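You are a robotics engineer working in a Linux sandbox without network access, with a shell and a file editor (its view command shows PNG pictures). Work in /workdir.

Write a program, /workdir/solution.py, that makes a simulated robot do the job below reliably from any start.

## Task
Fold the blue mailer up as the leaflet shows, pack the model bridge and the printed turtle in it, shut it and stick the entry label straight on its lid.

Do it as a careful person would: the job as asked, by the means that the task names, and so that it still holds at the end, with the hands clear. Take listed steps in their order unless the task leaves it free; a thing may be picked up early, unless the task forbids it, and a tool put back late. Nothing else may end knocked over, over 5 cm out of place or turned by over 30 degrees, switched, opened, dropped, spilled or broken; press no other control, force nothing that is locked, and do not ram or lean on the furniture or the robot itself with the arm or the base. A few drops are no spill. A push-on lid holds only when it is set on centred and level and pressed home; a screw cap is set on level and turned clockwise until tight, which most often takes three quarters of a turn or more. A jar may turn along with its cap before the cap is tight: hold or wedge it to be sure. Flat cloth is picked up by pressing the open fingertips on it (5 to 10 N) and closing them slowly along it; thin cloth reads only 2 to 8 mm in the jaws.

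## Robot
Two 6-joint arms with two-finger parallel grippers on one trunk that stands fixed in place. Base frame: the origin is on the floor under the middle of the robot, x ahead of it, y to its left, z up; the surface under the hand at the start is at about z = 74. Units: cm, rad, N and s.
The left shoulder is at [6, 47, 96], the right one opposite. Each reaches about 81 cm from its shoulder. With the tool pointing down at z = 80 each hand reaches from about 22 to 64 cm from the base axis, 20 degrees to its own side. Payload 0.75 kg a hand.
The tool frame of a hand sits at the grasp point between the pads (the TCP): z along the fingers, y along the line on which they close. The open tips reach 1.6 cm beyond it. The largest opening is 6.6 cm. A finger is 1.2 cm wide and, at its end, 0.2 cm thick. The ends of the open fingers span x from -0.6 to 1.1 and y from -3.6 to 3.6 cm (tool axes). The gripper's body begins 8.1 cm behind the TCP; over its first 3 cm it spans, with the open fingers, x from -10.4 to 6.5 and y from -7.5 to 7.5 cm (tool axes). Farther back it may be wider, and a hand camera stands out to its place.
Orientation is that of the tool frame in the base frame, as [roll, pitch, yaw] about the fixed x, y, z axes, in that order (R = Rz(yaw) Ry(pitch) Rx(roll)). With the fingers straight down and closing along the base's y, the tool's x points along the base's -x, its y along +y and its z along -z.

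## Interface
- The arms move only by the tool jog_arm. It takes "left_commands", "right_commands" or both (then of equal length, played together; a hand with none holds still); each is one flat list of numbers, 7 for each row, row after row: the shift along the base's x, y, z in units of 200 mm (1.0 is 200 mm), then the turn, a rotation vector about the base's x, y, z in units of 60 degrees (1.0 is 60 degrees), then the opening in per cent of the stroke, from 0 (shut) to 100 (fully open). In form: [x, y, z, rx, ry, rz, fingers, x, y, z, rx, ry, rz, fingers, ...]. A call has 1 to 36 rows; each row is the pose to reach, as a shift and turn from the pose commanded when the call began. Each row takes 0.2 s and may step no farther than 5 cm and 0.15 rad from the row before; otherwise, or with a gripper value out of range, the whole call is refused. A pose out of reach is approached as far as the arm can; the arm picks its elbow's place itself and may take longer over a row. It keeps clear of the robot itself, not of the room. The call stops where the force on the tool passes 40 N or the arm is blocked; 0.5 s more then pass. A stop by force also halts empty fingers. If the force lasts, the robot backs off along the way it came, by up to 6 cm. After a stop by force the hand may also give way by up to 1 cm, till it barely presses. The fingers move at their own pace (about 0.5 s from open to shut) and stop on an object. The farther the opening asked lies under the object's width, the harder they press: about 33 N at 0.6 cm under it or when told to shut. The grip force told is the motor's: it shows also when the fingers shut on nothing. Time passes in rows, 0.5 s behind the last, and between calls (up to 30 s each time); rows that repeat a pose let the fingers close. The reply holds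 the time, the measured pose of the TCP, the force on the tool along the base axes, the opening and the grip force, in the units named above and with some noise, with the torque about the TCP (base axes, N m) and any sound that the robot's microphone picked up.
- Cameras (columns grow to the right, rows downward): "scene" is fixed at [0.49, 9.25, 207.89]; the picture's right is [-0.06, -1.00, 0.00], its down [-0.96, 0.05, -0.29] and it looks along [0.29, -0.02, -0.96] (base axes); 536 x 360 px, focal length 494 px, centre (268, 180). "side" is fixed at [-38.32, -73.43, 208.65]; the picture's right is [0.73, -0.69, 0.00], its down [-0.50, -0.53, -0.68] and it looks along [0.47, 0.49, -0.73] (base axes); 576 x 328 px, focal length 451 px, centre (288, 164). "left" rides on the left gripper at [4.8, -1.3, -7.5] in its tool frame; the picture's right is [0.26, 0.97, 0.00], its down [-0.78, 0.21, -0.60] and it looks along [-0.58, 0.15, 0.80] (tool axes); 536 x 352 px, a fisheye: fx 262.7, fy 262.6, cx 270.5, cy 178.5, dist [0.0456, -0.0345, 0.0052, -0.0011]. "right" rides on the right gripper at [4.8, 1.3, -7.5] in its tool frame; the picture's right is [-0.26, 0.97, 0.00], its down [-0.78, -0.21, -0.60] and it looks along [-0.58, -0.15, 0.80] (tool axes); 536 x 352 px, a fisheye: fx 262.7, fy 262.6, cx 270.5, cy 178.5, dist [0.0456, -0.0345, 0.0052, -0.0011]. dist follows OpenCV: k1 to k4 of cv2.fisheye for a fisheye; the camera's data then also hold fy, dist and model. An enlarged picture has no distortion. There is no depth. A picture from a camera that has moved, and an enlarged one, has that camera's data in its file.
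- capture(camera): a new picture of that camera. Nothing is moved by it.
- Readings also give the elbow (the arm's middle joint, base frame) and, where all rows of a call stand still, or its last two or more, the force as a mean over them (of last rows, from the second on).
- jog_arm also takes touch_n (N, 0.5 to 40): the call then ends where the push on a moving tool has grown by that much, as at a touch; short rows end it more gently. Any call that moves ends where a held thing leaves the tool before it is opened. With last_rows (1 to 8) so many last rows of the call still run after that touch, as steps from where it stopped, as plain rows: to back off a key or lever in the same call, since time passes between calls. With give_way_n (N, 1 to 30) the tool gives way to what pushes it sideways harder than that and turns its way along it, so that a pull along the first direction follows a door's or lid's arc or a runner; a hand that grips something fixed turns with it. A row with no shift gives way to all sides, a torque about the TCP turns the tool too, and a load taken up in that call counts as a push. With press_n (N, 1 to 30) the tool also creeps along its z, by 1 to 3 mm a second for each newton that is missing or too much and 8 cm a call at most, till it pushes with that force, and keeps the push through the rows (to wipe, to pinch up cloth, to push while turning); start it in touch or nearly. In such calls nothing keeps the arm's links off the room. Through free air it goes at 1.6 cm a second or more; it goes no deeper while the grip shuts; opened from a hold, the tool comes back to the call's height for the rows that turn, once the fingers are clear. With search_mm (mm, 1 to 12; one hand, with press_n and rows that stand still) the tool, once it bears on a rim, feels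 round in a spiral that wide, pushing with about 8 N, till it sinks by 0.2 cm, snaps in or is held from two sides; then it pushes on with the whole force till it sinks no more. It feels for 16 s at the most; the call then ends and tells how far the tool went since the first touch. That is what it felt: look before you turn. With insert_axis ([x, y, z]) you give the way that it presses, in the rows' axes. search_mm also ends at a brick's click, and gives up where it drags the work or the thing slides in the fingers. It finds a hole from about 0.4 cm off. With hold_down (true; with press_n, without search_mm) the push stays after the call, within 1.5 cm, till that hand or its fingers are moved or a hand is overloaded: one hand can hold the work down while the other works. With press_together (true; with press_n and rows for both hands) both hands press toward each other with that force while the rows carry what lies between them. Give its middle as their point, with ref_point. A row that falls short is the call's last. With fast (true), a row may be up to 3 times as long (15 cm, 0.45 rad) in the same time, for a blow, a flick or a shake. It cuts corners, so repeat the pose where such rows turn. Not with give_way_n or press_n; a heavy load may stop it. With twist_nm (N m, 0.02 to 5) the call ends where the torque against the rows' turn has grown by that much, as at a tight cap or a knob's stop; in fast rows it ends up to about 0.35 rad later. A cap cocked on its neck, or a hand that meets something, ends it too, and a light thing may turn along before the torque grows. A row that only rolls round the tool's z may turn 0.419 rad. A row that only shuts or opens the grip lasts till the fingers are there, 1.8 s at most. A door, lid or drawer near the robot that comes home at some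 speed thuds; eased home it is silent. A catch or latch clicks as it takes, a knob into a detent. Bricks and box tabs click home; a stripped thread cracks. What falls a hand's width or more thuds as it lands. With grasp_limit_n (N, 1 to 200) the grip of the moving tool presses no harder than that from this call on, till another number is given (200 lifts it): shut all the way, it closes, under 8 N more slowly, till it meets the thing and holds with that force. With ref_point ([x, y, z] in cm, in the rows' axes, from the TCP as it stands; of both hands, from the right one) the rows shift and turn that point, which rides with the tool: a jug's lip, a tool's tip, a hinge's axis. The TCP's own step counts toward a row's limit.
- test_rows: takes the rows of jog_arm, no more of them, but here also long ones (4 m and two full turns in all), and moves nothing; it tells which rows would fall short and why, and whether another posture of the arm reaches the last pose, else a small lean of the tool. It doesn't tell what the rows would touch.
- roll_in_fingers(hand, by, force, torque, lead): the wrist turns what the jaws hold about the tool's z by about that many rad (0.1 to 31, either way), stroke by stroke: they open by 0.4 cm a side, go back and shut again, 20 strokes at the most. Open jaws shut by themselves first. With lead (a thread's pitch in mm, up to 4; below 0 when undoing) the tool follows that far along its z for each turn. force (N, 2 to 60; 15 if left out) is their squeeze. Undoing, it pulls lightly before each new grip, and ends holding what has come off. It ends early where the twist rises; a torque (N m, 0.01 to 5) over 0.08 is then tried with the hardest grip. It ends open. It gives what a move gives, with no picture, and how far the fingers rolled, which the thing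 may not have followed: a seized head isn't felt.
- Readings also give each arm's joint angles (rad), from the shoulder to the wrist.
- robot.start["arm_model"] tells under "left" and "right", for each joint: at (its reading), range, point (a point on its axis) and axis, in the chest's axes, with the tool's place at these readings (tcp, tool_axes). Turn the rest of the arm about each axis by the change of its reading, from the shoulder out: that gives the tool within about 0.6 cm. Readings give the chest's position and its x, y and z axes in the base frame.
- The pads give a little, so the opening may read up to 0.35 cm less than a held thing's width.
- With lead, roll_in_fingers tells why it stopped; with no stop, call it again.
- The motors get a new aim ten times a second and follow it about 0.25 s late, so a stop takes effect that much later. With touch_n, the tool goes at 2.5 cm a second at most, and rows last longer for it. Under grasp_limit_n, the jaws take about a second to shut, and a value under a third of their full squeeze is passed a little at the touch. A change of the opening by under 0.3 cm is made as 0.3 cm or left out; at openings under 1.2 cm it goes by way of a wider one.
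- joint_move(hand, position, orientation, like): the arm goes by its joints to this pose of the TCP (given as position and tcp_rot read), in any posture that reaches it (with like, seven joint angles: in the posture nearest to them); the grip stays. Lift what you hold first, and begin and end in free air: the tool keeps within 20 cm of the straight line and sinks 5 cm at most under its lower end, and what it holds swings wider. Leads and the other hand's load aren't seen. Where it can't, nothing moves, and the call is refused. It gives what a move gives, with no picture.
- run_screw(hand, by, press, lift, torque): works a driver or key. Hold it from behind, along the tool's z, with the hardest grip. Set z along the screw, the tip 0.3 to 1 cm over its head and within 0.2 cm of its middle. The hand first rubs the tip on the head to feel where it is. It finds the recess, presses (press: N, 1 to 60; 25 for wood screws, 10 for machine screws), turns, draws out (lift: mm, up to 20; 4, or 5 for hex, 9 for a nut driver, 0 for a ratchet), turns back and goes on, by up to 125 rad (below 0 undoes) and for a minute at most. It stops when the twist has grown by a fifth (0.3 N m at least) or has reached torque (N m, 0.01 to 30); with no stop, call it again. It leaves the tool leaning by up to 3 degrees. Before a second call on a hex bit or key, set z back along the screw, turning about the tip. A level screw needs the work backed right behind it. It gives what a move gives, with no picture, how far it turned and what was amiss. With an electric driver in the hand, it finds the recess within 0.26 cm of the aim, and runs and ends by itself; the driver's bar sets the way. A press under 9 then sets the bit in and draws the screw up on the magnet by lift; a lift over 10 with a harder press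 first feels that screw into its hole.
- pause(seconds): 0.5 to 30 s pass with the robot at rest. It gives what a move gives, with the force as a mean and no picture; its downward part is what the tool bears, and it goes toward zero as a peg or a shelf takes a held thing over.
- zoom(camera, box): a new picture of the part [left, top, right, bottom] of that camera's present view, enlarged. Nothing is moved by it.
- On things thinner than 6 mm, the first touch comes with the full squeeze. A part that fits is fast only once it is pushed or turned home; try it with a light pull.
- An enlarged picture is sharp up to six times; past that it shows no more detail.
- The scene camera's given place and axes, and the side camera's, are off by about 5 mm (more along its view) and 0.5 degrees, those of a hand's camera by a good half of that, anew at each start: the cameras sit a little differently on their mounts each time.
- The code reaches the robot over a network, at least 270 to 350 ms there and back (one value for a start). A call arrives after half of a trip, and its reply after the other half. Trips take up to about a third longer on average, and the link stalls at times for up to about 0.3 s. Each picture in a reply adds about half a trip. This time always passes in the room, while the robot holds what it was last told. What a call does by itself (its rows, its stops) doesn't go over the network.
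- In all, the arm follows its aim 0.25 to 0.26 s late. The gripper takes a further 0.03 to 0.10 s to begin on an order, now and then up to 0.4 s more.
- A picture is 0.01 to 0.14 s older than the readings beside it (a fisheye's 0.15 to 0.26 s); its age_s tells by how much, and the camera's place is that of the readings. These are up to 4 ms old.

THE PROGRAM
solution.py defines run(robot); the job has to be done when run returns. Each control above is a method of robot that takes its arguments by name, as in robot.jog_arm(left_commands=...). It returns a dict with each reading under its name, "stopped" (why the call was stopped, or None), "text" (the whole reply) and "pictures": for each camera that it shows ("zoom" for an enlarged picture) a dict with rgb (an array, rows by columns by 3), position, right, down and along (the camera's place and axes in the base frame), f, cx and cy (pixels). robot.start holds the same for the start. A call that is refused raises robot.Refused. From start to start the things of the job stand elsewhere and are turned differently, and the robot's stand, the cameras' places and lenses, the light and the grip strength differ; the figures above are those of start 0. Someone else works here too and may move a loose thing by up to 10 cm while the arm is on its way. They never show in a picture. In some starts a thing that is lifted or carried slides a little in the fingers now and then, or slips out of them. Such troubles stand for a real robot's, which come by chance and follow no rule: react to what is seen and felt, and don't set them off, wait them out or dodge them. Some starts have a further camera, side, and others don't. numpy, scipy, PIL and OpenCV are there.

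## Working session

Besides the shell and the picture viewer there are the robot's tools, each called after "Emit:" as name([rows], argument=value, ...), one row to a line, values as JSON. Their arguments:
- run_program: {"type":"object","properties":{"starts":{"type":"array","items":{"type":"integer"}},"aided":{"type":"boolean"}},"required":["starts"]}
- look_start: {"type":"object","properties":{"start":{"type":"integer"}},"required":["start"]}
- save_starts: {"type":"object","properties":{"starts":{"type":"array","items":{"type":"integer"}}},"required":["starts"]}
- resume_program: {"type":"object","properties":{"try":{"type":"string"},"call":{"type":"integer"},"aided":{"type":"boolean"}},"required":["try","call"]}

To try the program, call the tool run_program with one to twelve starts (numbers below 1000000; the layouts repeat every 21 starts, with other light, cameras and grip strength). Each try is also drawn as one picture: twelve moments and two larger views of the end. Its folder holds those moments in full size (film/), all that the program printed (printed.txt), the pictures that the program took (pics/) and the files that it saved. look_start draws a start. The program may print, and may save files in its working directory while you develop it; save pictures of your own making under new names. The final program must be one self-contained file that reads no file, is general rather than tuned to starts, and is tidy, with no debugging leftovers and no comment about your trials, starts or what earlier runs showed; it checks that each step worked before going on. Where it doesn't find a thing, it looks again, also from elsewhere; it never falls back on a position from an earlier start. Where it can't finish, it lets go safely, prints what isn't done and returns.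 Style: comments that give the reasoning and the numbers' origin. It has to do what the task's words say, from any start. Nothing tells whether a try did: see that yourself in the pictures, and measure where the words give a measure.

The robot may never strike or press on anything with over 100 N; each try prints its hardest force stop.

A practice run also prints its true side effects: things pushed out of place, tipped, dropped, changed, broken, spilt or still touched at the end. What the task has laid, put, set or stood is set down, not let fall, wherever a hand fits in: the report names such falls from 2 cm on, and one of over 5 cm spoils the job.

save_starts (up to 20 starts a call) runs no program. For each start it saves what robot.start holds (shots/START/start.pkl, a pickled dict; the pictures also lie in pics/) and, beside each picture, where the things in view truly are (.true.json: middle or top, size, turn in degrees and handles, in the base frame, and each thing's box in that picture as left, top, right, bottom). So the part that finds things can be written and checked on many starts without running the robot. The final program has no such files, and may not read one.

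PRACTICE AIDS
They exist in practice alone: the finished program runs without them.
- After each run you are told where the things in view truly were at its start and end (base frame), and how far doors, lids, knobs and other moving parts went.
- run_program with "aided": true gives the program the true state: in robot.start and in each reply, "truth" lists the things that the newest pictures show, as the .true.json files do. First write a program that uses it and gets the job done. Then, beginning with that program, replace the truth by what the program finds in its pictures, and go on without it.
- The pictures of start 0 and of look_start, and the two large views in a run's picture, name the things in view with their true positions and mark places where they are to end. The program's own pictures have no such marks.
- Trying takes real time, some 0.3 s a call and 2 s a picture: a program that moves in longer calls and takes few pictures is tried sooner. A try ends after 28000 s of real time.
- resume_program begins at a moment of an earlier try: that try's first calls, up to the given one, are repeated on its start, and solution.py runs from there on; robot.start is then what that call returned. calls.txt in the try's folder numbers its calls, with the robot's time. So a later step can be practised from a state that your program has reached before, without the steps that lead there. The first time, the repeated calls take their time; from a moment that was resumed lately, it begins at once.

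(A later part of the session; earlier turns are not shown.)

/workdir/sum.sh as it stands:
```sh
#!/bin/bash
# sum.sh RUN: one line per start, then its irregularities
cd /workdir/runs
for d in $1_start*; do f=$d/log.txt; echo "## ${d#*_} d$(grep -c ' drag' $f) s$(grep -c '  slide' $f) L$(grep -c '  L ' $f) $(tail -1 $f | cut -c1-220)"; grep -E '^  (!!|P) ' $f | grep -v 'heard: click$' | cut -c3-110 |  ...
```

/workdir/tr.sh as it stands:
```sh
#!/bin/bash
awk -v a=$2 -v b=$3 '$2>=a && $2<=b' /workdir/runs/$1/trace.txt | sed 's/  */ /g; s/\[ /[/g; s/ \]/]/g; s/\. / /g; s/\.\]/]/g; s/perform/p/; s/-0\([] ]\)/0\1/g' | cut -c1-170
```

Emit:
run_program(starts=[0,3,5,1,2,7,8,9], aided=true)

```text
start 0: the program ran to its end; ended at 1125 s after 500 calls; force stops 1, the hardest at 46 N; side effects: none; picture: runs/088_start0/film.png
truly, at the start (base frame, cm): blue mailer middle [30.5, 4.3, 74.1], turned -100.0 degrees; model bridge middle [44.1, 23.2, 74.9], turned -120.0 degrees; blue mailer inside top [30.9, 4.2, 74.3], turned -100.0 degrees; printed turtle middle [40.2, 38.0, 74.8], turned 129.0 degrees; entry label middle [48.7, -19.2, 81.5], turned -116.0 degrees; blue mailer left inner wall middle [33.5, 22.0, 74.1], turned to -0.0 degrees (shut 90.0, open 0.0); blue mailer left wall top middle [32.9, 19.0, 74.1], turned to -0.0 degrees (shut 90.0, open 0.0); blue mailer left outer wall middle [32.4, 15.9, 74.1], turned to -0.0 degrees (shut 90.0, open 0.0); blue mailer right outer wall middle [28.6, -7.2, 74.1], turned to -0.0 degrees (shut 90.0, open 0.0); blue mailer left back ear middle [39.5, 13.4, 74.1], turned to 0.0 degrees (shut 90.0, open 0.0); blue mailer right front ear middle [21.5, -4.8, 74.1], turned to -0.0 degrees (shut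 90.0, open 0.0); blue mailer right wall top middle [28.0, -10.4, 74.1], turned to -0.0 degrees (shut 90.0, open 0.0); blue mailer right back ear middle [36.0, -7.3, 74.1], turned to 0.0 degrees (shut 90.0, open 0.0); blue mailer front wall middle [23.1, 5.5, 74.1], turned to 0.0 degrees (shut 90.0, open 0.0); blue mailer right inner wall middle [27.5, -13.4, 74.1], turned to -0.0 degrees (shut 90.0, open 0.0); blue mailer left front ear middle [25.0, 15.9, 74.1], turned to -0.0 degrees (shut 90.0, open 0.0)
truly, at the end (base frame, cm): blue mailer middle [38.6, -4.4, 74.1], turned -95.0 degrees; model bridge middle [38.7, -1.6, 75.2], turned 85.0 degrees; blue mailer inside top [39.0, -4.5, 74.3], turned -95.0 degrees; printed turtle middle [38.6, -8.1, 75.1], turned -6.0 degrees; entry label middle [38.2, -6.1, 79.8], turned -93.0 degrees; blue mailer right wall top middle [37.8, -12.9, 79.8], turned to 93.5 degrees (shut 90.0, open 0.0); blue mailer right front ear middle [35.1, -12.7, 76.9], turned to 89.4 degrees (shut 90.0, open 0.0); blue mailer right outer wall middle [37.8, -13.3, 77.0], turned to 89.5 degrees (shut 90.0, open 0.0); label feeder middle [53.0, -21.3, 77.7], turned -116.0 degrees; blue mailer right inner wall middle [37.9, -12.5, 77.0], turned to 85.8 degrees (shut 90.0, open 0.0); blue mailer right lid wing middle [38.0, -12.1, 77.6], turned to 90.2 degrees (shut 90.0, open 0.0); blue mailer right back ear middle [40.4, -13.2, 76.8], turned to 89.4 degrees (shut 90.0, open 0.0)
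truly, parts that move: blue mailer left inner wall turns from 90 (shut) to 0 (open) degrees: -0 at the start, -0 to 109.8 on the way, 85.6 at the end; blue mailer left wall top turns from 90 (shut) to 0 (open) degrees: -0 at the start, -0.1 to 98.6 on the way, 93.7 at the end; blue mailer left outer wall turns from 90 (shut) to 0 (open) degrees: -0 at the start, -0 to 90.4 on the way, 89.5 at the end; blue mailer right outer wall turns from 90 (shut) to 0 (open) degrees: -0 at the start, -0 to 90.5 on the way, 89.5 at the end; blue mailer left back ear turns from 90 (shut) to 0 (open) degrees: 0 at the start, -78.1 to 158.1 on the way, 89.4 at the end; blue mailer right front ear turns from 90 (shut) to 0 (open) degrees: -0 at the start, -19.2 to 158.9 on the way, 89.4 at the end; blue mailer right wall top turns from 90 (shut) to 0 (open) degrees: -0 at the start, -0.2 to 93.7 on the way, 93.5 at the end; blue mailer right back ear turns from 90 (shut) to 0 (open) degrees: 0 at the start, -76.7 to 158.1 on the way, 89.4 at the end

start 3: the program ran to its end; ended at 1245 s after 564 calls; force stops 8, the hardest at 44 N; side effects: cp box front is still touched; picture: runs/088_start3/film.png
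truly, at the start (base frame, cm): blue mailer middle [35.5, 7.8, 74.1], turned -142.0 degrees; model bridge middle [29.6, 33.8, 74.9], turned -147.0 degrees; blue mailer inside top [35.7, 7.5, 74.3], turned -142.0 degrees; printed turtle middle [44.0, 40.8, 74.8], turned 110.0 degrees; entry label middle [37.4, -26.1, 81.5], turned -115.0 degrees; blue mailer right back ear middle [31.8, -4.5, 74.1], turned to 0.0 degrees (shut 90.0, open 0.0); blue mailer right lid wing middle [37.0, -9.9, 74.1], turned to 0.0 degrees (shut 90.0, open 0.0); blue mailer back wall middle [40.1, 1.9, 74.1], turned to -0.0 degrees (shut 90.0, open 0.0); blue mailer right outer wall middle [26.3, 0.5, 74.1], turned to -0.0 degrees (shut 90.0, open 0.0); blue mailer lid middle [44.7, -3.8, 74.1], turned to -0.0 degrees (shut 90.0, open 0.0); blue mailer right wall top middle [23.8, -1.5, 74.1], turned to -0.0 degrees (shut 90.0, open 0.0); blue mailer left front ear middle [39.1, 20.1, 74.1], turned to -0.0 degrees (shut 90.0, open 0.0); blue mailer right inner wall middle [21.4, -3.4, 74.1], turned to -0.0 degrees (shut 90.0, open 0.0); blue mailer tuck flap middle [49.0, -9.3, 74.1], turned to -0.0 degrees (shut 90.0, open 0.0); blue mailer left inner wall middle [49.5, 19.0, 74.1], turned to -0.0 degrees (shut 90.0, open 0.0); blue mailer right front ear middle [22.7, 7.0, 74.1], turned to -0.0 degrees (shut 90.0, open 0.0)
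truly, at the end (base frame, cm): blue mailer middle [29.6, 12.5, 74.2], turned -112.0 degrees; model bridge middle [30.5, 15.2, 75.2], turned 68.0 degrees; blue mailer inside top [29.9, 12.4, 74.3], turned -112.0 degrees; printed turtle middle [29.1, 8.8, 75.2], turned -22.0 degrees; entry label middle [37.0, -28.4, 81.5], turned -104.0 degrees; blue mailer front wall middle [25.2, 14.3, 77.0], turned to 90.1 degrees (shut 90.0, open 0.0); blue mailer right lid wing middle [31.9, 1.3, 84.1], turned to 25.3 degrees (shut 90.0, open 0.0); blue mailer left front ear middle [30.3, 21.4, 76.8], turned to 89.4 degrees (shut 90.0, open 0.0); blue mailer left inner wall middle [32.6, 20.1, 77.1], turned to 89.9 degrees (shut 90.0, open 0.0); blue mailer left wall top middle [32.7, 20.5, 79.9], turned to 89.4 degrees (shut 90.0, open 0.0); blue mailer left outer wall middle [32.9, 20.8, 77.0], turned to 89.5 degrees (shut 90.0, open 0.0); blue mailer left back ear middle [35.2, 19.5, 76.8], turned to 89.4 degrees (shut 90.0, open 0.0); blue mailer right wall top middle [26.4, 4.6, 79.9], turned to 89.2 degrees (shut 90.0, open 0.0); blue mailer back wall middle [33.9, 10.8, 77.0], turned to 90.2 degrees (shut 90.0, open 0.0); blue mailer right back ear middle [28.8, 3.7, 76.8], turned to 89.4 degrees (shut 90.0, open 0.0); blue mailer right outer wall middle [26.3, 4.3, 77.0], turned to 89.5 degrees (shut 90.0, open 0.0)
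truly, parts that move: blue mailer right back ear turns from 90 (shut) to 0 (open) degrees: 0 at the start, -78.2 to 153.6 on the way, 89.4 at the end; blue mailer right lid wing turns from 90 (shut) to 0 (open) degrees: 0 at the start, -7.2 to 45.3 on the way, 25.3 at the end; blue mailer back wall turns from 90 (shut) to 0 (open) degrees: -0 at the start, -0.1 to 160.9 on the way, 90.2 at the end; blue mailer right outer wall turns from 90 (shut) to 0 (open) degrees: -0 at the start, -0 to 90.4 on the way, 89.5 at the end; blue mailer lid turns from 90 (shut) to 0 (open) degrees: -0 at the start, -100.2 to 10.5 on the way, -34.2 at the end; blue mailer right wall top turns from 90 (shut) to 0 (open) degrees: -0 at the start, -0.1 to 93.7 on the way, 89.2 at the end; blue mailer left front ear turns from 90 (shut) to 0 (open) degrees: -0 at the start, -24.4 to 160.4 on the way, 89.4 at the end; blue mailer right inner wall turns from 90 (shut) to 0 (open) degrees: -0 at the start, -0 to 112.6 on the way, 90 at the end

start 5: the program ran to its end; ended at 374 s after 175 calls; force stops 3, the hardest at 48 N; side effects: none; picture: runs/088_start5/film.png
truly, at the start (base frame, cm): blue mailer middle [38.4, 15.2, 74.1], turned 102.0 degrees; model bridge middle [47.6, 39.3, 74.9], turned 4.0 degrees; blue mailer inside top [38.0, 15.1, 74.3], turned 102.0 degrees; printed turtle middle [21.9, 32.7, 74.8], turned -99.0 degrees; entry label middle [43.3, -12.6, 81.5], turned -79.0 degrees; blue mailer left lid wing middle [25.8, 2.6, 74.1], turned to 0.0 degrees (shut 90.0, open 0.0); blue mailer left back ear middle [33.3, 3.4, 74.1], turned to 0.0 degrees (shut 90.0, open 0.0); blue mailer right inner wall middle [34.7, 32.8, 74.1], turned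 to -0.0 degrees (shut 90.0, open 0.0); blue mailer right wall top middle [35.3, 29.7, 74.1], turned to -0.0 degrees (shut 90.0, open 0.0); blue mailer left wall top middle [41.4, 0.6, 74.1], turned to -0.0 degrees (shut 90.0, open 0.0); blue mailer left outer wall middle [40.7, 3.7, 74.1], turned to -0.0 degrees (shut 90.0, open 0.0); blue mailer left inner wall middle [42.0, -2.4, 74.1], turned to -0.0 degrees (shut 90.0, open 0.0); blue mailer lid middle [23.8, 12.1, 74.1], turned to -0.0 degrees (shut 90.0, open 0.0); blue mailer right outer wall middle [36.0, 26.6, 74.1], turned to -0.0 degrees (shut 90.0, open 0.0); blue mailer back wall middle [31.0, 13.6, 74.1], turned to -0.0 degrees (shut 90.0, open 0.0); blue mailer tuck flap middle [17.0, 10.7, 74.1], turned to -0.0 degrees (shut 90.0, open 0.0)
truly, at the end (base frame, cm): blue mailer middle [26.4, 3.7, 74.1], turned -77.0 degrees; model bridge middle [47.6, 39.3, 74.9], turned 4.0 degrees; blue mailer inside top [26.8, 3.8, 74.3], turned -77.0 degrees; printed turtle middle [47.6, 49.7, 74.8], turned -4.0 degrees; entry label middle [43.3, -12.7, 81.5], turned -80.0 degrees; blue mailer left inner wall middle [22.4, 21.2, 74.2], turned to 0.0 degrees (shut 90.0, open 0.0); blue mailer left lid wing middle [36.5, 15.8, 79.8], turned to 24.3 degrees (shut 90.0, open 0.0); blue mailer left wall top middle [23.1, 18.2, 74.2], turned to -0.1 degrees (shut 90.0, open 0.0); blue mailer left back ear middle [31.0, 15.5, 75.0], turned to 0.2 degrees (shut 90.0, open 0.0); blue mailer left outer wall middle [23.8, 15.1, 74.2], turned to 0.2 degrees (shut 90.0, open 0.0); blue mailer right inner wall middle [30.4, -13.9, 74.2], turned to 0.0 degrees (shut 90.0, open 0.0)
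truly, parts that move: blue mailer left lid wing turns from 90 (shut) to 0 (open) degrees: 0 at the start, 0 to 99.3 on the way, 24.3 at the end; blue mailer left back ear turns from 90 (shut) to 0 (open) degrees: 0 at the start, 0 to 0.2 on the way, 0.2 at the end; blue mailer right inner wall turns from 90 (shut) to 0 (open) degrees: -0 at the start, -0 to 0.1 on the way, 0 at the end; blue mailer right wall top turns from 90 (shut) to 0 (open) degrees: -0 at the start, -0.1 to 0.2 on the way, -0 at the end; blue mailer left wall top turns from 90 (shut) to 0 (open) degrees: -0 at the start, -0.1 to -0 on the way, -0.1 at the end; blue mailer left outer wall turns from 90 (shut) to 0 (open) degrees: -0 at the start, -0 to 2.6 on the way, 0.2 at the end; blue mailer left inner wall turns from 90 (shut) to 0 (open) degrees: -0 at the start, -0 to 0.1 on the way, 0 at the end; blue mailer lid turns from 90 (shut) to 0 (open) degrees: -0 at the start, -41.5 to 59.8 on the way, 25.8 at the end

start 1: the program ran to its end; ended at 1299 s after 586 calls; force stops 2, the hardest at 46 N; side effects: none; picture: runs/088_start1/film.png
truly, at the start (base frame, cm): blue mailer middle [43.6, 2.9, 74.1], turned 15.0 degrees; model bridge middle [54.3, 33.3, 74.9], turned -18.0 degrees; blue mailer inside top [43.5, 3.3, 74.3], turned 15.0 degrees; printed turtle middle [37.1, 40.2, 74.8], turned -168.0 degrees; entry label middle [49.6, -11.8, 81.5], turned -110.0 degrees; blue mailer left front ear middle [35.3, -6.8, 74.1], turned to -0.0 degrees (shut 90.0, open 0.0); blue mailer left outer wall middle [32.3, 0.0, 74.1], turned to -0.0 degrees (shut 90.0, open 0.0); blue mailer left wall top middle [29.2, -0.8, 74.1], turned to -0.0 degrees (shut 90.0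, open 0.0); blue mailer tuck flap middle [38.1, 24.1, 74.1], turned to -0.0 degrees (shut 90.0, open 0.0); blue mailer left inner wall middle [26.2, -1.6, 74.1], turned to -0.0 degrees (shut 90.0, open 0.0); blue mailer front wall middle [45.5, -4.3, 74.1], turned to 0.0 degrees (shut 90.0, open 0.0); blue mailer left back ear middle [31.6, 7.4, 74.1], turned to 0.0 degrees (shut 90.0, open 0.0); blue mailer lid middle [39.9, 17.3, 74.1], turned to -0.0 degrees (shut 90.0, open 0.0); blue mailer left lid wing middle [30.5, 14.8, 74.1], turned to 0.0 degrees (shut 90.0, open 0.0); blue mailer back wall middle [41.7, 10.2, 74.1], turned to -0.0 degrees (shut 90.0, open 0.0); blue mailer right lid wing middle [49.3, 19.7, 74.1], turned to 0.0 degrees (shut 90.0, open 0.0)
truly, at the end (base frame, cm): blue mailer middle [37.3, 0.1, 74.1], turned -98.0 degrees; model bridge middle [37.7, 3.0, 75.2], turned 81.0 degrees; blue mailer inside top [37.7, 0.1, 74.3], turned -98.0 degrees; printed turtle middle [36.4, -3.2, 75.1], turned 170.0 degrees; entry label middle [36.9, -1.6, 79.8], turned -98.0 degrees
truly, parts that move: blue mailer left front ear turns from 90 (shut) to 0 (open) degrees: -0 at the start, -11.8 to 158.6 on the way, 89.4 at the end; blue mailer left outer wall turns from 90 (shut) to 0 (open) degrees: -0 at the start, -0 to 90.5 on the way, 89.5 at the end; blue mailer left wall top turns from 90 (shut) to 0 (open) degrees: -0 at the start, -0.1 to 93.5 on the way, 93.3 at the end; blue mailer tuck flap turns from 90 (shut) to 0 (open) degrees: -0 at the start, -0.1 to 124.5 on the way, 88 at the end; blue mailer left inner wall turns from 90 (shut) to 0 (open) degrees: -0 at the start, -0 to 132.9 on the way, 85.9 at the end; blue mailer front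 wall turns from 90 (shut) to 0 (open) degrees: 0 at the start, 0 to 142.1 on the way, 89.1 at the end; blue mailer left back ear turns from 90 (shut) to 0 (open) degrees: 0 at the start, -78.1 to 151.8 on the way, 89.4 at the end; blue mailer lid turns from 90 (shut) to 0 (open) degrees: -0 at the start, -100.7 to 91.5 on the way, 91.5 at the end

start 2: the program ran to its end; ended at 769 s after 323 calls; force stops 2, the hardest at 45 N; side effects: cp box front is still touched; cp box right inner is still touched; picture: runs/088_start2/film.png
truly, at the start (base frame, cm): blue mailer middle [39.9, -11.1, 74.1], turned -96.0 degrees; model bridge middle [57.7, 14.9, 74.9], turned -53.0 degrees; blue mailer inside top [40.3, -11.1, 74.3], turned -96.0 degrees; printed turtle middle [26.2, 13.3, 74.8], turned -51.0 degrees; entry label middle [46.4, -38.0, 81.5], turned -69.0 degrees; blue mailer right outer wall middle [38.6, -22.7, 74.1], turned to -0.0 degrees (shut 90.0, open 0.0); blue mailer right front ear middle [31.5, -20.7, 74.1], turned to -0.0 degrees (shut 90.0, open 0.0); blue mailer right wall top middle [38.3, -25.9, 74.1], turned to -0.0 degrees (shut 90.0, open 0.0); blue mailer right inner wall middle [37.9, -29.0, 74.1], turned to -0.0 degrees (shut 90.0, open 0.0); blue mailer left front ear middle [33.8, 0.2, 74.1], turned to -0.0 degrees (shut 90.0, open 0.0); blue mailer right back ear middle [46.1, -22.3, 74.1], turned to 0.0 degrees (shut 90.0, open 0.0); blue mailer front wall middle [32.5, -10.3, 74.1], turned to 0.0 degrees (shut 90.0, open 0.0); blue mailer back wall middle [47.4, -11.9, 74.1], turned to -0.0 degrees (shut 90.0, open 0.0); blue mailer left wall top middle [41.6, 3.7, 74.1], turned to -0.0 degrees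 (shut 90.0, open 0.0); blue mailer left inner wall middle [41.9, 6.8, 74.1], turned to -0.0 degrees (shut 90.0, open 0.0); blue mailer left outer wall middle [41.2, 0.5, 74.1], turned to -0.0 degrees (shut 90.0, open 0.0)
truly, at the end (base frame, cm): blue mailer middle [41.3, 3.7, 74.1], turned -89.0 degrees; model bridge middle [38.2, 51.7, 74.9], turned 178.0 degrees; blue mailer inside top [41.7, 3.8, 74.3], turned -89.0 degrees; printed turtle middle [46.8, 45.8, 74.8], turned 1.0 degrees; entry label middle [46.4, -38.0, 81.5], turned -69.0 degrees; blue mailer right inner wall middle [41.5, -5.3, 79.7], turned to 85.6 degrees (shut 90.0, open 0.0); blue mailer right wall top middle [41.5, -8.1, 79.3], turned to 34.6 degrees (shut 90.0, open 0.0); blue mailer front wall middle [36.7, 3.7, 77.0], turned to 89.8 degrees (shut 90.0, open 0.0); blue mailer right outer wall middle [41.5, -6.6, 76.6], turned to 57.8 degrees (shut 90.0, open 0.0); blue mailer right back ear middle [44.1, -4.2, 76.8], turned to 103.3 degrees (shut 90.0, open 0.0); blue mailer left front ear middle [38.5, 12.4, 76.9], turned to 85.3 degrees (shut 90.0, open 0.0); blue mailer right front ear middle [38.7, -4.4, 76.9], turned to 101.8 degrees (shut 90.0, open 0.0); blue mailer right lid wing middle [49.7, -5.9, 82.5], turned to 1.1 degrees (shut 90.0, open 0.0); blue mailer left back ear middle [43.8, 12.2, 76.8], turned to 91.0 degrees (shut 90.0, open 0.0); blue mailer back wall middle [46.0, 3.8, 77.0], turned to 90.4 degrees (shut 90.0, open 0.0); blue mailer left outer wall middle [41.2, 15.4, 74.2], turned to 0.0 degrees (shut 90.0, open 0.0)
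truly, parts that move: blue mailer right outer wall turns from 90 (shut) to 0 (open) degrees: -0 at the start, -0 to 90.8 on the way, 57.8 at the end; blue mailer right front ear turns from 90 (shut) to 0 (open) degrees: -0 at the start, -27.8 to 157.4 on the way, 101.8 at the end; blue mailer right wall top turns from 90 (shut) to 0 (open) degrees: -0 at the start, -8.8 to 76 on the way, 34.6 at the end; blue mailer right inner wall turns from 90 (shut) to 0 (open) degrees: -0 at the start, -0 to 130.4 on the way, 85.6 at the end; blue mailer left front ear turns from 90 (shut) to 0 (open) degrees: -0 at the start, -27.8 to 156.1 on the way, 85.3 at the end; blue mailer right back ear turns from 90 (shut) to 0 (open) degrees: 0 at the start, -76.6 to 151.3 on the way, 103.3 at the end; blue mailer front wall turns from 90 (shut) to 0 (open) degrees: 0 at the start, 0 to 148.4 on the way, 89.8 at the end; blue mailer back wall turns from 90 (shut) to 0 (open) degrees: -0 at the start, -0 to 160.9 on the way, 90.4 at the end

start 7: the program ran to its end; ended at 750 s after 323 calls; force stops 2, the hardest at 54 N; side effects: none; picture: runs/088_start7/film.png
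truly, at the start (base frame, cm): blue mailer middle [26.9, 1.6, 74.1], turned -100.0 degrees; model bridge middle [47.2, 17.5, 74.9], turned -147.0 degrees; blue mailer inside top [27.3, 1.6, 74.3], turned -100.0 degrees; printed turtle middle [47.4, 34.8, 74.8], turned 142.0 degrees; entry label middle [31.0, -26.4, 81.5], turned -70.0 degrees; blue mailer right back ear middle [32.2, -10.0, 74.1], turned to 0.0 degrees (shut 90.0, open 0.0); label feeder middle [35.5, -24.7, 77.7], turned -70.0 degrees; blue mailer right lid wing middle [39.7, -10.6, 74.1], turned to 0.0 degrees (shut 90.0, open 0.0); blue mailer right outer wall middle [24.8, -9.9, 74.1], turned to -0.0 degrees (shut 90.0, open 0.0); blue mailer back wall middle [34.3, 0.3, 74.1], turned to -0.0 degrees (shut 90.0, open 0.0); blue mailer right wall top middle [24.2, -13.0, 74.1], turned to -0.0 degrees (shut 90.0, open 0.0); blue mailer lid middle [41.5, -1.0, 74.1], turned to -0.0 degrees (shut 90.0, open 0.0); blue mailer right inner wall middle [23.7, -16.1, 74.1], turned to -0.0 degrees (shut 90.0, open 0.0); blue mailer tuck flap middle [48.3, -2.2, 74.1], turned to -0.0 degrees (shut 90.0, open 0.0); blue mailer right front ear middle [17.8, -7.4, 74.1], turned to -0.0 degrees (shut 90.0, open 0.0); blue mailer left inner wall middle [30.0, 19.3, 74.1], turned to -0.0 degrees (shut 90.0, open 0.0)
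truly, at the end (base frame, cm): blue mailer middle [36.5, 2.2, 75.4], turned -160.0 degrees; model bridge middle [45.6, 46.3, 74.9], turned 0.0 degrees; blue mailer inside top [36.6, 1.8, 75.5], turned -160.0 degrees; printed turtle middle [37.0, 52.2, 74.8], turned -179.0 degrees; entry label middle [31.0, -26.4, 81.5], turned -70.0 degrees; blue mailer right inner wall middle [28.0, -2.5, 81.0], turned to 70.0 degrees (shut 90.0, open 0.0); blue mailer right wall top middle [25.3, -3.2, 80.1], turned to 44.7 degrees (shut 90.0, open 0.0); blue mailer right front ear middle [27.7, 1.1, 78.8], turned to 86.6 degrees (shut 90.0, open 0.0); blue mailer right outer wall middle [26.7, -2.0, 77.6], turned to 51.8 degrees (shut 90.0, open 0.0); blue mailer right back ear middle [29.6, -4.3, 77.4], turned to 84.1 degrees (shut 90.0, open 0.0); blue mailer front wall middle [35.2, 5.8, 79.4], turned to 87.7 degrees (shut 90.0, open 0.0); blue mailer right lid wing middle [32.5, -11.7, 78.7], turned to -69.7 degrees (shut 90.0, open 0.0); blue mailer back wall middle [38.4, -3.2, 76.8], turned to 80.7 degrees (shut 90.0, open 0.0); blue mailer lid middle [40.2, -8.4, 80.6], turned to -48.5 degrees (shut 90.0, open 0.0); blue mailer left front ear middle [43.9, 6.8, 78.9], turned to 88.0 degrees (shut 90.0, open 0.0); blue mailer left back ear middle [45.7, 1.4, 77.5], turned to 91.7 degrees (shut 90.0, open 0.0)
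truly, parts that move: blue mailer right back ear turns from 90 (shut) to 0 (open) degrees: 0 at the start, -77.1 to 158.2 on the way, 84.1 at the end; blue mailer right lid wing turns from 90 (shut) to 0 (open) degrees: 0 at the start, -120.6 to 48.7 on the way, -69.7 at the end; blue mailer right outer wall turns from 90 (shut) to 0 (open) degrees: -0 at the start, -0.1 to 91.3 on the way, 51.8 at the end; blue mailer back wall turns from 90 (shut) to 0 (open) degrees: -0 at the start, -0.2 to 160.5 on the way, 80.7 at the end; blue mailer right wall top turns from 90 (shut) to 0 (open) degrees: -0 at the start, -1.6 to 94.9 on the way, 44.7 at the end; blue mailer lid turns from 90 (shut) to 0 (open) degrees: -0 at the start, -97.3 to 9.4 on the way, -48.5 at the end; blue mailer right inner wall turns from 90 (shut) to 0 (open) degrees: -0 at the start, -0 to 126.7 on the way, 70 at the end; blue mailer tuck flap turns from 90 (shut) to 0 (open) degrees: -0 at the start, -0.5 to 0.1 on the way, -0.5 at the end

start 8: the program ran to its end; ended at 750 s after 321 calls; force stops 2, the hardest at 44 N; side effects: none; picture: runs/088_start8/film.png
truly, at the start (base frame, cm): blue mailer middle [40.7, -3.6, 74.1], turned -110.0 degrees; model bridge middle [57.1, 11.9, 74.9], turned 65.0 degrees; blue mailer inside top [41.1, -3.8, 74.3], turned -110.0 degrees; printed turtle middle [36.7, 25.0, 74.8], turned 46.0 degrees; entry label middle [48.6, -34.1, 81.5], turned -99.0 degrees; blue mailer left front ear middle [37.3, 8.7, 74.1], turned to -0.0 degrees (shut 90.0, open 0.0); blue mailer left outer wall middle [44.6, 7.4, 74.1], turned to -0.0 degrees (shut 90.0, open 0.0); blue mailer left wall top middle [45.7, 10.4, 74.1], turned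 to -0.0 degrees (shut 90.0, open 0.0); blue mailer left inner wall middle [46.8, 13.3, 74.1], turned to -0.0 degrees (shut 90.0, open 0.0); blue mailer front wall middle [33.6, -1.1, 74.1], turned to 0.0 degrees (shut 90.0, open 0.0); blue mailer right outer wall middle [36.7, -14.6, 74.1], turned to -0.0 degrees (shut 90.0, open 0.0); blue mailer right front ear middle [30.2, -11.0, 74.1], turned to -0.0 degrees (shut 90.0, open 0.0); blue mailer right wall top middle [35.6, -17.6, 74.1], turned to -0.0 degrees (shut 90.0, open 0.0); blue mailer right inner wall middle [34.6, -20.5, 74.1], turned to -0.0 degrees (shut 90.0, open 0.0); blue mailer right back ear middle [44.0, -16.0, 74.1], turned to 0.0 degrees (shut 90.0, open 0.0); blue mailer left back ear middle [51.1, 3.8, 74.1], turned to 0.0 degrees (shut 90.0, open 0.0)
truly, at the end (base frame, cm): blue mailer middle [39.3, 5.4, 74.1], turned -94.0 degrees; model bridge middle [45.3, 45.9, 74.9], turned 36.0 degrees; blue mailer inside top [39.7, 5.3, 74.3], turned -94.0 degrees; printed turtle middle [51.2, 52.5, 74.8], turned -180.0 degrees; entry label middle [48.6, -34.1, 81.5], turned -99.0 degrees; blue mailer right inner wall middle [38.5, -4.3, 80.1], turned to 75.9 degrees (shut 90.0, open 0.0); blue mailer right wall top middle [38.3, -6.9, 79.0], turned to 35.6 degrees (shut 90.0, open 0.0); blue mailer right back ear middle [41.3, -3.3, 76.9], turned to 88.7 degrees (shut 90.0, open 0.0); blue mailer right lid wing middle [46.8, -5.0, 82.4], turned to 1.1 degrees (shut 90.0, open 0.0); blue mailer front wall middle [34.5, 5.8, 77.0], turned to 88.3 degrees (shut 90.0, open 0.0); blue mailer right outer wall middle [38.4, -5.2, 76.4], turned to 52.0 degrees (shut 90.0, open 0.0); blue mailer right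 front ear middle [35.9, -3.0, 76.9], turned to 86.8 degrees (shut 90.0, open 0.0); blue mailer lid middle [47.6, 4.7, 82.4], turned to -54.4 degrees (shut 90.0, open 0.0); blue mailer back wall middle [43.9, 5.0, 77.0], turned to 89.4 degrees (shut 90.0, open 0.0); blue mailer left front ear middle [37.2, 14.2, 76.9], turned to 85.5 degrees (shut 90.0, open 0.0); blue mailer left back ear middle [42.6, 13.6, 76.9], turned to 91.0 degrees (shut 90.0, open 0.0)
truly, parts that move: blue mailer left front ear turns from 90 (shut) to 0 (open) degrees: -0 at the start, -27.8 to 156.7 on the way, 85.5 at the end; blue mailer left outer wall turns from 90 (shut) to 0 (open) degrees: -0 at the start, -0 to 4 on the way, 0.6 at the end; blue mailer left wall top turns from 90 (shut) to 0 (open) degrees: -0 at the start, -0.1 to 0.2 on the way, 0.2 at the end; blue mailer left inner wall turns from 90 (shut) to 0 (open) degrees: -0 at the start, -0 to 0.1 on the way, 0 at the end; blue mailer front wall turns from 90 (shut) to 0 (open) degrees: 0 at the start, 0 to 148.3 on the way, 88.3 at the end; blue mailer right outer wall turns from 90 (shut) to 0 (open) degrees: -0 at the start, -0 to 90.5 on the way, 52 at the end; blue mailer right front ear turns from 90 (shut) to 0 (open) degrees: -0 at the start, -27.8 to 157.8 on the way, 86.8 at the end; blue mailer right wall top turns from 90 (shut) to 0 (open) degrees: -0 at the start, -11 to 81.1 on the way, 35.6 at the end

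start 9: the program ran to its end; ended at 1155 s after 520 calls; force stops 1, the hardest at 40 N; side effects: none; picture: runs/088_start9/film.png
truly, at the start (base frame, cm): blue mailer middle [30.5, -18.1, 74.1], turned -100.0 degrees; model bridge middle [42.2, 13.6, 74.9], turned -140.0 degrees; blue mailer inside top [30.9, -18.1, 74.3], turned -100.0 degrees; printed turtle middle [24.5, 15.7, 74.8], turned -97.0 degrees; entry label middle [45.0, -37.3, 81.5], turned -105.0 degrees; blue mailer left inner wall middle [33.5, -0.3, 74.1], turned to -0.0 degrees (shut 90.0, open 0.0); blue mailer left wall top middle [33.0, -3.4, 74.1], turned to -0.0 degrees (shut 90.0, open 0.0); blue mailer left outer wall middle [32.5, -6.5, 74.1], turned to -0.0 degrees (shut 90.0, open 0.0); blue mailer left back ear middle [39.5, -8.9, 74.1], turned to 0.0 degrees (shut 90.0, open 0.0); blue mailer left front ear middle [25.0, -6.5, 74.1], turned to -0.0 degrees (shut 90.0, open 0.0); blue mailer left lid wing middle [46.7, -10.9, 74.1], turned to 0.0 degrees (shut 90.0, open 0.0); blue mailer right back ear middle [36.0, -29.6, 74.1], turned to 0.0 degrees (shut 90.0, open 0.0); blue mailer back wall middle [37.9, -19.3, 74.1], turned to -0.0 degrees (shut 90.0, open 0.0); blue mailer right outer wall middle [28.5, -29.6, 74.1], turned to -0.0 degrees (shut 90.0, open 0.0); blue mailer right wall top middle [28.0, -32.7, 74.1], turned to -0.0 degrees (shut 90.0, open 0.0); blue mailer front wall middle [23.1, -16.8, 74.1], turned to 0.0 degrees (shut 90.0, open 0.0)
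truly, at the end (base frame, cm): blue mailer middle [39.2, -1.3, 74.1], turned -102.0 degrees; model bridge middle [39.7, 1.9, 75.2], turned 80.0 degrees; blue mailer inside top [39.6, -1.3, 74.3], turned -102.0 degrees; printed turtle middle [39.1, -4.9, 75.1], turned -13.0 degrees; entry label middle [38.5, -3.2, 79.8], turned -101.0 degrees; label feeder middle [49.7, -38.5, 77.7], turned -105.0 degrees; blue mailer right wall top middle [37.5, -9.6, 79.8], turned to 93.5 degrees (shut 90.0, open 0.0)
truly, parts that move: blue mailer left inner wall turns from 90 (shut) to 0 (open) degrees: -0 at the start, -0 to 133.3 on the way, 86.2 at the end; blue mailer left wall top turns from 90 (shut) to 0 (open) degrees: -0 at the start, -0.1 to 94.2 on the way, 93 at the end; blue mailer left outer wall turns from 90 (shut) to 0 (open) degrees: -0 at the start, -0 to 90.5 on the way, 89.5 at the end; blue mailer left back ear turns from 90 (shut) to 0 (open) degrees: 0 at the start, -78 to 154.9 on the way, 89.4 at the end; blue mailer left front ear turns from 90 (shut) to 0 (open) degrees: -0 at the start, -28.5 to 154.3 on the way, 89.4 at the end; blue mailer left lid wing turns from 90 (shut) to 0 (open) degrees: 0 at the start, -2.2 to 152.2 on the way, 90.4 at the end; blue mailer right back ear turns from 90 (shut) to 0 (open) degrees: 0 at the start, -77.5 to 151.7 on the way, 89.4 at the end; blue mailer back wall turns from 90 (shut) to 0 (open) degrees: -0 at the start, -0 to 160.8 on the way, 91.3 at the end
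```

```bash
cd /workdir; ./sum.sh 088
```

```text
## start0 d2 s5 L17 == 14: call 500, 1124 s sim, 1595 real
!! 311 stopped in row 4 (left hand): the held thing left the tool; the commanded pose is now the measured on
!! 418 stopped in row 24 (right hand): FORCE at 46 N 
## start1 d3 s6 L18 == 14: call 586, 1298 s sim, 1841 real
!! 110 stopped in row 18 (right hand): FORCE at 40 N 
!! 111 stopped in row 10 (left hand): FORCE at 46 N 
## start2 d3 s1 L12 FAIL 5 fold and lock the right side wall 323 ValueError('max() iterable argument is empty') move:371 < perform:1706 < roll:1953 < side_wall:1964
!! 285 stopped in row 9 (right hand): FORCE at 45 N 
!! 288 stopped in row 8 (right hand): the held thing left the tool; the commanded pose is now the measured o
!! 322 stopped in row 10 (right hand): FORCE at 40 N 
## start3 d5 s8 L20 FAIL 12 fold the lid's right wing 564 Trouble('the right lid wing does not stay in') wing:1994
!! 125 stopped in row 30 (right hand): FORCE at 40 N 
!! 126 the right wrist leant on something, up to 19 N stopped in row 31 (right hand): the arm was blocked (h
!! 127 the right wrist leant on something, up to 11 N stopped in row 9 (left hand): FORCE at 42 N (the r
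!! 129 stopped in row 5 (right hand): FORCE at 41 N 
!! 131 stopped in row 11 (left hand): FORCE at 40 N 
!! 133 stopped in row 22 (right hand): FORCE at 44 N 
## start5 d4 s0 L2 FAIL 1 fold the back wall up 175 Trouble('the back wall does not stay up') back_wall:1929
!! 114 stopped in row 7 (left hand): FORCE at 48 N 
!! 151 right hand out of reach, approached as far as the arm can: row 2 (row 2: the arm would meet the robot
!! 152 stopped in row 7 (left hand): FORCE at 42 N 
!! 153 right hand out of reach, approached as far as the arm can: row 5 (row 5: the arm would meet the robot
!! 154 right hand out of reach, approached as far as the arm can: row 1 (row 1: the arm would meet the robot
!! 155 stopped in row 10 (right hand): FORCE at 42 N 
## start7 d3 s6 L10 FAIL 5 fold and lock the right side wall 323 Trouble('a hand was stopped on its way') travel:1679 < park:1690 < stand_back:1740 < side_wall:1964
!! 310 stopped in row 5 (right hand): the held thing left the tool; the commanded pose is now the measured o
!! 321 stopped in row 4 (right hand): FORCE at 54 N 
P 321 Once more: a hand was stopped on its way.
!! 323 stopped in row 3 (right hand): FORCE at 40 N 
## start8 d4 s1 L12 FAIL 5 fold and lock the right side wall 321 Trouble('the right side wall does not lock') side_wall:1964
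!! 282 stopped in row 6 (right hand): FORCE at 43 N 
!! 284 stopped in row 17 (right hand): FORCE at 44 N 
## start9 d4 s5 L17 == 14: call 520, 1154 s sim, 1622 real
!! 326 heard: click stopped in row 13 (right hand): FORCE at 40 N 
```

```bash
cd /workdir
./tr.sh 088_start2 272 300 | grep -v == | sed 's/f l \[-2.[0-9] -[45][^|]*|/H/; s/ f / /' | cut -c1-150; echo; ./tr.sh 088_start8 272 296 | grep -v == | sed 's/f l \[-2.[0-9] -[45][^|]*|/H/; s/ f / /'| cut -c1-150; echo; ./tr.sh 088_start7 296 323 | grep -v == | sed 's/f l \[-2.[0-9] -[45][^|]*|/H/; s/ f / /'| cut -c1-150
```

```text
 m 272 r [36 -5.4 16] e[0 0 -0.1] F[-4 5 0] g4.1
 m 273 l [-2.5 -5.2 8.4] e[0 -0.2 -0.1] F[1 2 2] g3.9
 l 275 (39.7 3.9 -92) a0.99 e(-0.1 -0.1 1)
 m 276 l [-2.5 -4.6 3.4] e[0.2 -0.1 0.3] F[-4 -6 7] g0.2
 m 277 l [-2.5 -4.6 3.4] e[0.2 -0.1 0.3] F[0 -2 22] g0.2
 l 279 (39.7 3.7 -92) a0.98 e(-0.1 -0.1 0)
 m 280 H r [13.3 0.6 12.7] e[0 0.1 0] F[6 -5 0] g5.0
 l 283 (39.7 3.5 -92) a0.99 e(0.1 -0.1 0)
 m 284 H r [7.1 0.7 4.6] e[0.2 0.3 0.2] F[9 -5 7] g4.5
 !! 285 stopped in row 9 (right hand): FORCE at 45 N 
 m 286 l [-2.9 -4.6 3.4] e[0.1 0.1 0.2] F[-1 1 27] g0.2
 m 286 H r [6.5 1.3 4.7] e[0.1 0.1 0] F[0 -1 0] g4.3
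 m 287 H r [8.5 0.7 0.8] e[-1.9 0.7 3.6] F[-1 -1 30] g3.7
 !! 288 stopped in row 8 (right hand): the held thing left the tool; the commanded pose is now the measured one
 m 289 r [8.5 1.7 3] e[-0.6 -0.7 -0.2] F[8 -9 4] g1.4
 m 290 l [-2.9 -4.6 8.4] e[0 0 -0.2] F[1 2 -4] g4.0
 m 292 l [9.4 -1.9 7.3] e[-0.2 0 -0.5] F[-6 -3 2] g0.0
 m 293 l [9.4 -1.9 6.3] e[0 0 -0.1] F[-1 -1 26] g0.0
 m 294 l [1.4 -4.9 10.3] e[0.2 0 0] F[6 2 -5] g0.0
 m 295 r [8.5 -0.3 9] e[0.1 0.2 -0.2] F[-9 8 -2] g4.0
 L 298 (40.7 3.3 -92) a0.99 e(-0.1 -0.1 0) bw=90/90 row=91/90 rwt=93/70* riw=93/108*
 m 300 r [35.5 -6.7 16] e[0.2 0.1 -0.3] F[-2 5 0] g4.0

 l 272 (39.8 3.4 -92) a0.98 e(0.0 0.2 -1)
 m 273 l [-2.5 -4.6 3.4] e[0.1 0 0.2] F[-4 -6 5] g0.2
 m 274 l [-2.5 -4.7 3.4] e[0.1 0 0.2] F[-1 -2 20] g0.2
 l 276 (39.9 3.2 -92) a0.98 e(0.0 0.3 0) riw=82/66*
 m 277 H r [11.9 0.7 12.3] e[0.1 0.1 0] F[7 -6 0] g4.9
 l 280 (39.8 3.2 -92) a0.98 e(0.0 0.1 -0)
 m 281 H r [7 0.7 3.5] e[0 0.6 1.3] F[10 -5 19] g4.5
 !! 282 stopped in row 6 (right hand): FORCE at 43 N 
 m 283 l [-2.8 -4.7 3.4] e[0 0.2 0.1] F[-1 2 26] g0.2
 m 283 H r [6.6 1.6 4.9] e[0.1 0.1 0] F[1 0 0] g4.5
 !! 284 stopped in row 17 (right hand): FORCE at 44 N 
 m 285 l [-2.8 -4.7 3.4] e[0 0.1 0.2] F[2 2 22] g0.2
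 m 285 H r [6.7 1.7 4.7] e[-0.1 0 0.1] F[-2 1 4] g4.4
 m 286 H r [8.5 1.7 3] e[-1.7 0 1.6] F[-2 -2 12] g4.4
 m 287 l [-2.8 -4.7 8.4] e[-0.2 -0.1 -0.3] F[0 -1 -4] g4.0
 m 289 l [9.4 -1.9 7.3] e[0 -0.1 -0.3] F[-5 -4 2] g0.0
 m 290 l [9.4 -1.9 6.3] e[-0.4 0.3 -0.3] F[-8 -4 28] g0.0
 m 291 l [1.4 -4.9 10.3] e[0 0 0] F[6 3 -5] g0.0
 m 292 r [8.5 -0.3 9] e[0 -0.2 -0.3] F[-10 8 -3] g4.0
 L 295 (38.9 3.8 -93) a0.98 e(-0.1 0.1 0) bw=90/90 row=52/52 rwt=33/25 riw=69/76

 l 296 (39.1 8.2 -127) a0.98 e(-0.0 0.2 1)
 m 297 H r [35.6 19.5 16] e[0.2 -0.2 0.1] F[-4 1 0] g3.9
 m 298 l [-1.8 -4.5 3.7] e[-0.1 0.1 0.2] F[-1 7 -4] g0.2
 m 299 l [-1.8 -4.5 3.4] e[-0.1 0 0.2] F[0 -1 24] g0.2
 l 301 (39.0 7.7 -125) a0.98 e(-0.2 0.2 -0)
 slide 301 (39.0 7.5 -125) got (39.0 7.7 -125)
 m 303 H r [12.8 0.6 12.8] e[-0.2 0.2 0.1] F[7 2 0] g4.8
 l 306 (38.9 7.6 -125) a0.98 e(-0.1 0.2 -0)
 m 307 H r [7.1 0.7 4.4] e[-0.1 -0.1 0.2] F[8 1 7] g4.5
 m 308 H r [7.8 0.7 1.1] e[-1.3 -0.1 3.3] F[9 0 31] g4.3
 m 309 H r [8.5 0.7 0.8] e[-1.5 -0.1 3.5] F[2 1 20] g3.5
 !! 310 stopped in row 5 (right hand): the held thing left the tool; the commanded pose is now the measured one
 m 311 r [8.5 1.7 3] e[0.1 -0.4 0.6] F[4 -1 0] g1.1
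 m 312 l [-2.5 -4.6 8.4] e[-0.1 -0.2 -0.1] F[0 2 -4] g4.0
 m 313 l [9.4 -1.9 7.3] e[0 -0.1 -0.2] F[-2 -3 3] g0.0
 !! 314 heard: click
 m 314 l [9.4 -1.9 6.3] e[-0.2 0.1 0] F[1 3 25] g0.0
 m 315 l [1.4 -4.9 10.3] e[3.8 -1.4 -0.4] F[16 15 -13] g0.0
 m 316 r [8.5 -0.3 9] e[-0.2 -0.4 -0.4] F[-14 -2 -8] g4.3
 !! 321 stopped in row 4 (right hand): FORCE at 54 N 
 m 321 l [3.9 -11.3 13.7] e[0 0 0] F[0 -4 2] g0.0 | r [11.3 -4.8 11.7] e[0 0 0] F[7 2 0] g4.8
 P 321 Once more: a hand was stopped on its way.
 m 322 l [3.9 -11.3 13.7] e[0.1 0.3 0.2] F[1 -1 0] g1.5
 !! 323 stopped in row 3 (right hand): FORCE at 40 N 
 m 323 l [5.7 -13.5 15.6] e[0 0 0] F[1 -3 2] g1.5 | r [13.2 -6.7 13.1] e[0 0 0] F[6 0 1] g3.8
```

```bash
cd /workdir; for s in 0 1 9 2 7 8 3; do echo "## $s"; grep -E '(row|low|riw|liw)=' runs/088_start$s/log.txt | cut -c3-120 | sed 's/ a0\.[0-9]* e([^)]*)//'| head -8; done; python3 dev/rep.py 088_start2:283 088_start8:280 088_start7:306
```

```text
## 0
L 222 (38.1 4.5 -90) riw=17/10
L 233 (38.2 4.5 -90) row=44/44
L 251 (38.4 4.6 -89) bw=79/79 row=91/90 rwt=101/77* riw=84/102*
l 256 (38.5 4.6 -89) rwt=101/77* riw=84/102*
l 260 (38.5 4.2 -88) rwt=105/76* riw=84/103*
l 264 (38.5 4.4 -88) rwt=106/76* riw=78/103*
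l 269 (38.5 4.4 -88) rwt=107/83* riw=78/96*
L 292 (38.5 4.6 -90) liw=21/13
## 1
L 311 (36.9 7.5 -90) lfe=104/87* riw=21/17
L 322 (36.9 7.5 -90) row=44/44
L 340 (37.4 7.4 -90) bw=81/80 row=91/90 rwt=107/77* riw=88/102
L 382 (37.3 7.7 -89) liw=22/16
L 393 (37.3 7.7 -89) low=44
L 411 (37.7 7.7 -89) bw=90/89 low=91/90 lwt=73/86 liw=60/94*
## 9
L 233 (39.5 1.1 -93) riw=21/18
L 244 (39.5 1.0 -93) row=43/44
L 262 (39.9 1.0 -92) bw=79/80 row=89/90 rwt=96/74* riw=20/105*
l 267 (40.0 0.9 -92) rwt=102/74* riw=19/105*
l 271 (40.0 0.7 -93) rwt=104/72* riw=14/106*
l 275 (40.0 0.6 -92) rwt=108/72* riw=15/107*
l 280 (40.0 0.6 -93) lfe=102/85* rwt=108/84* riw=23/95*
L 301 (40.0 1.1 -93) liw=26/20
## 2
L 241 (39.8 3.2 -91) riw=21/13
L 252 (39.8 3.2 -91) lfe=71/86* row=44/44
L 270 (39.7 3.8 -92) bw=79/79 row=52/52 rwt=44/40 riw=65/68
L 298 (40.7 3.3 -92) bw=90/90 row=91/90 rwt=93/70* riw=93/108*
l 307 (40.7 3.1 -90) riw=112/77*
l 311 (40.6 2.8 -90) rwt=70/40* riw=115/77*
l 316 (40.7 2.8 -90) rfe=102/87* rwt=61/42* riw=108/77*
## 7
L 247 (34.0 14.9 -91) riw=16/10
L 264 (40.3 7.5 -69) row=44/45
L 287 (38.9 8.3 -128) bw=78/78 row=54/52 rwt=37/43 riw=71/67
## 8
L 238 (39.9 3.1 -91) riw=21/9
L 249 (39.9 3.1 -91) row=42/44
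L 267 (39.6 3.5 -92) bw=78/79 row=54/52 rwt=28/45* riw=82/66*
l 276 (39.9 3.2 -92) riw=82/66*
L 295 (38.9 3.8 -93) bw=90/90 row=52/52 rwt=33/25 riw=69/76
L 321 (38.9 5.0 -94) bw=88/89 row=52/52 rwt=41/36 riw=71/76
## 3
L 292 (36.9 12.0 -91) lfe=109/88* riw=17/8
L 309 (35.3 13.6 -89) row=44/44
L 333 (36.5 7.1 -95) bw=80/80 row=91/90 rwt=102/77* riw=83/102*
l 339 (36.5 7.1 -95) rwt=103/77* riw=83/102*
l 343 (36.5 6.8 -95) rwt=103/76* riw=83/103*
l 347 (36.5 7.0 -95) rwt=106/76* riw=81/103*
l 352 (36.5 7.0 -95) rwt=109/86* riw=79/94*
L 375 (36.1 7.3 -97) liw=24/9*
[('scene', 281), ('left', 282), ('right', 283)] fw=89/89 bw=80/79 lid=-56/ lfe=72/85 lbe=88/91 llw=17/ rfe=92/87 rbe=80/85 row=53/52 rwt=44/40 riw=73/68
[('scene', 278), ('left', 279), ('right', 280)] fw=90/90 bw=79/79 lid=-54/ lfe=84/86 lbe=91/91 llw=15/ rfe=92/87 rbe=79/85 row=53/52 rwt=39/45 riw=77/66
[('scene', 304), ('left', 305), ('right', 306)] fw=89/90 bw=79/78 lid=-55/ lfe=87/88 lbe=92/92 rfe=97/86 rbe=74/85 row=54/52 rwt=47/43 riw=73/67 rlw=19/19
```

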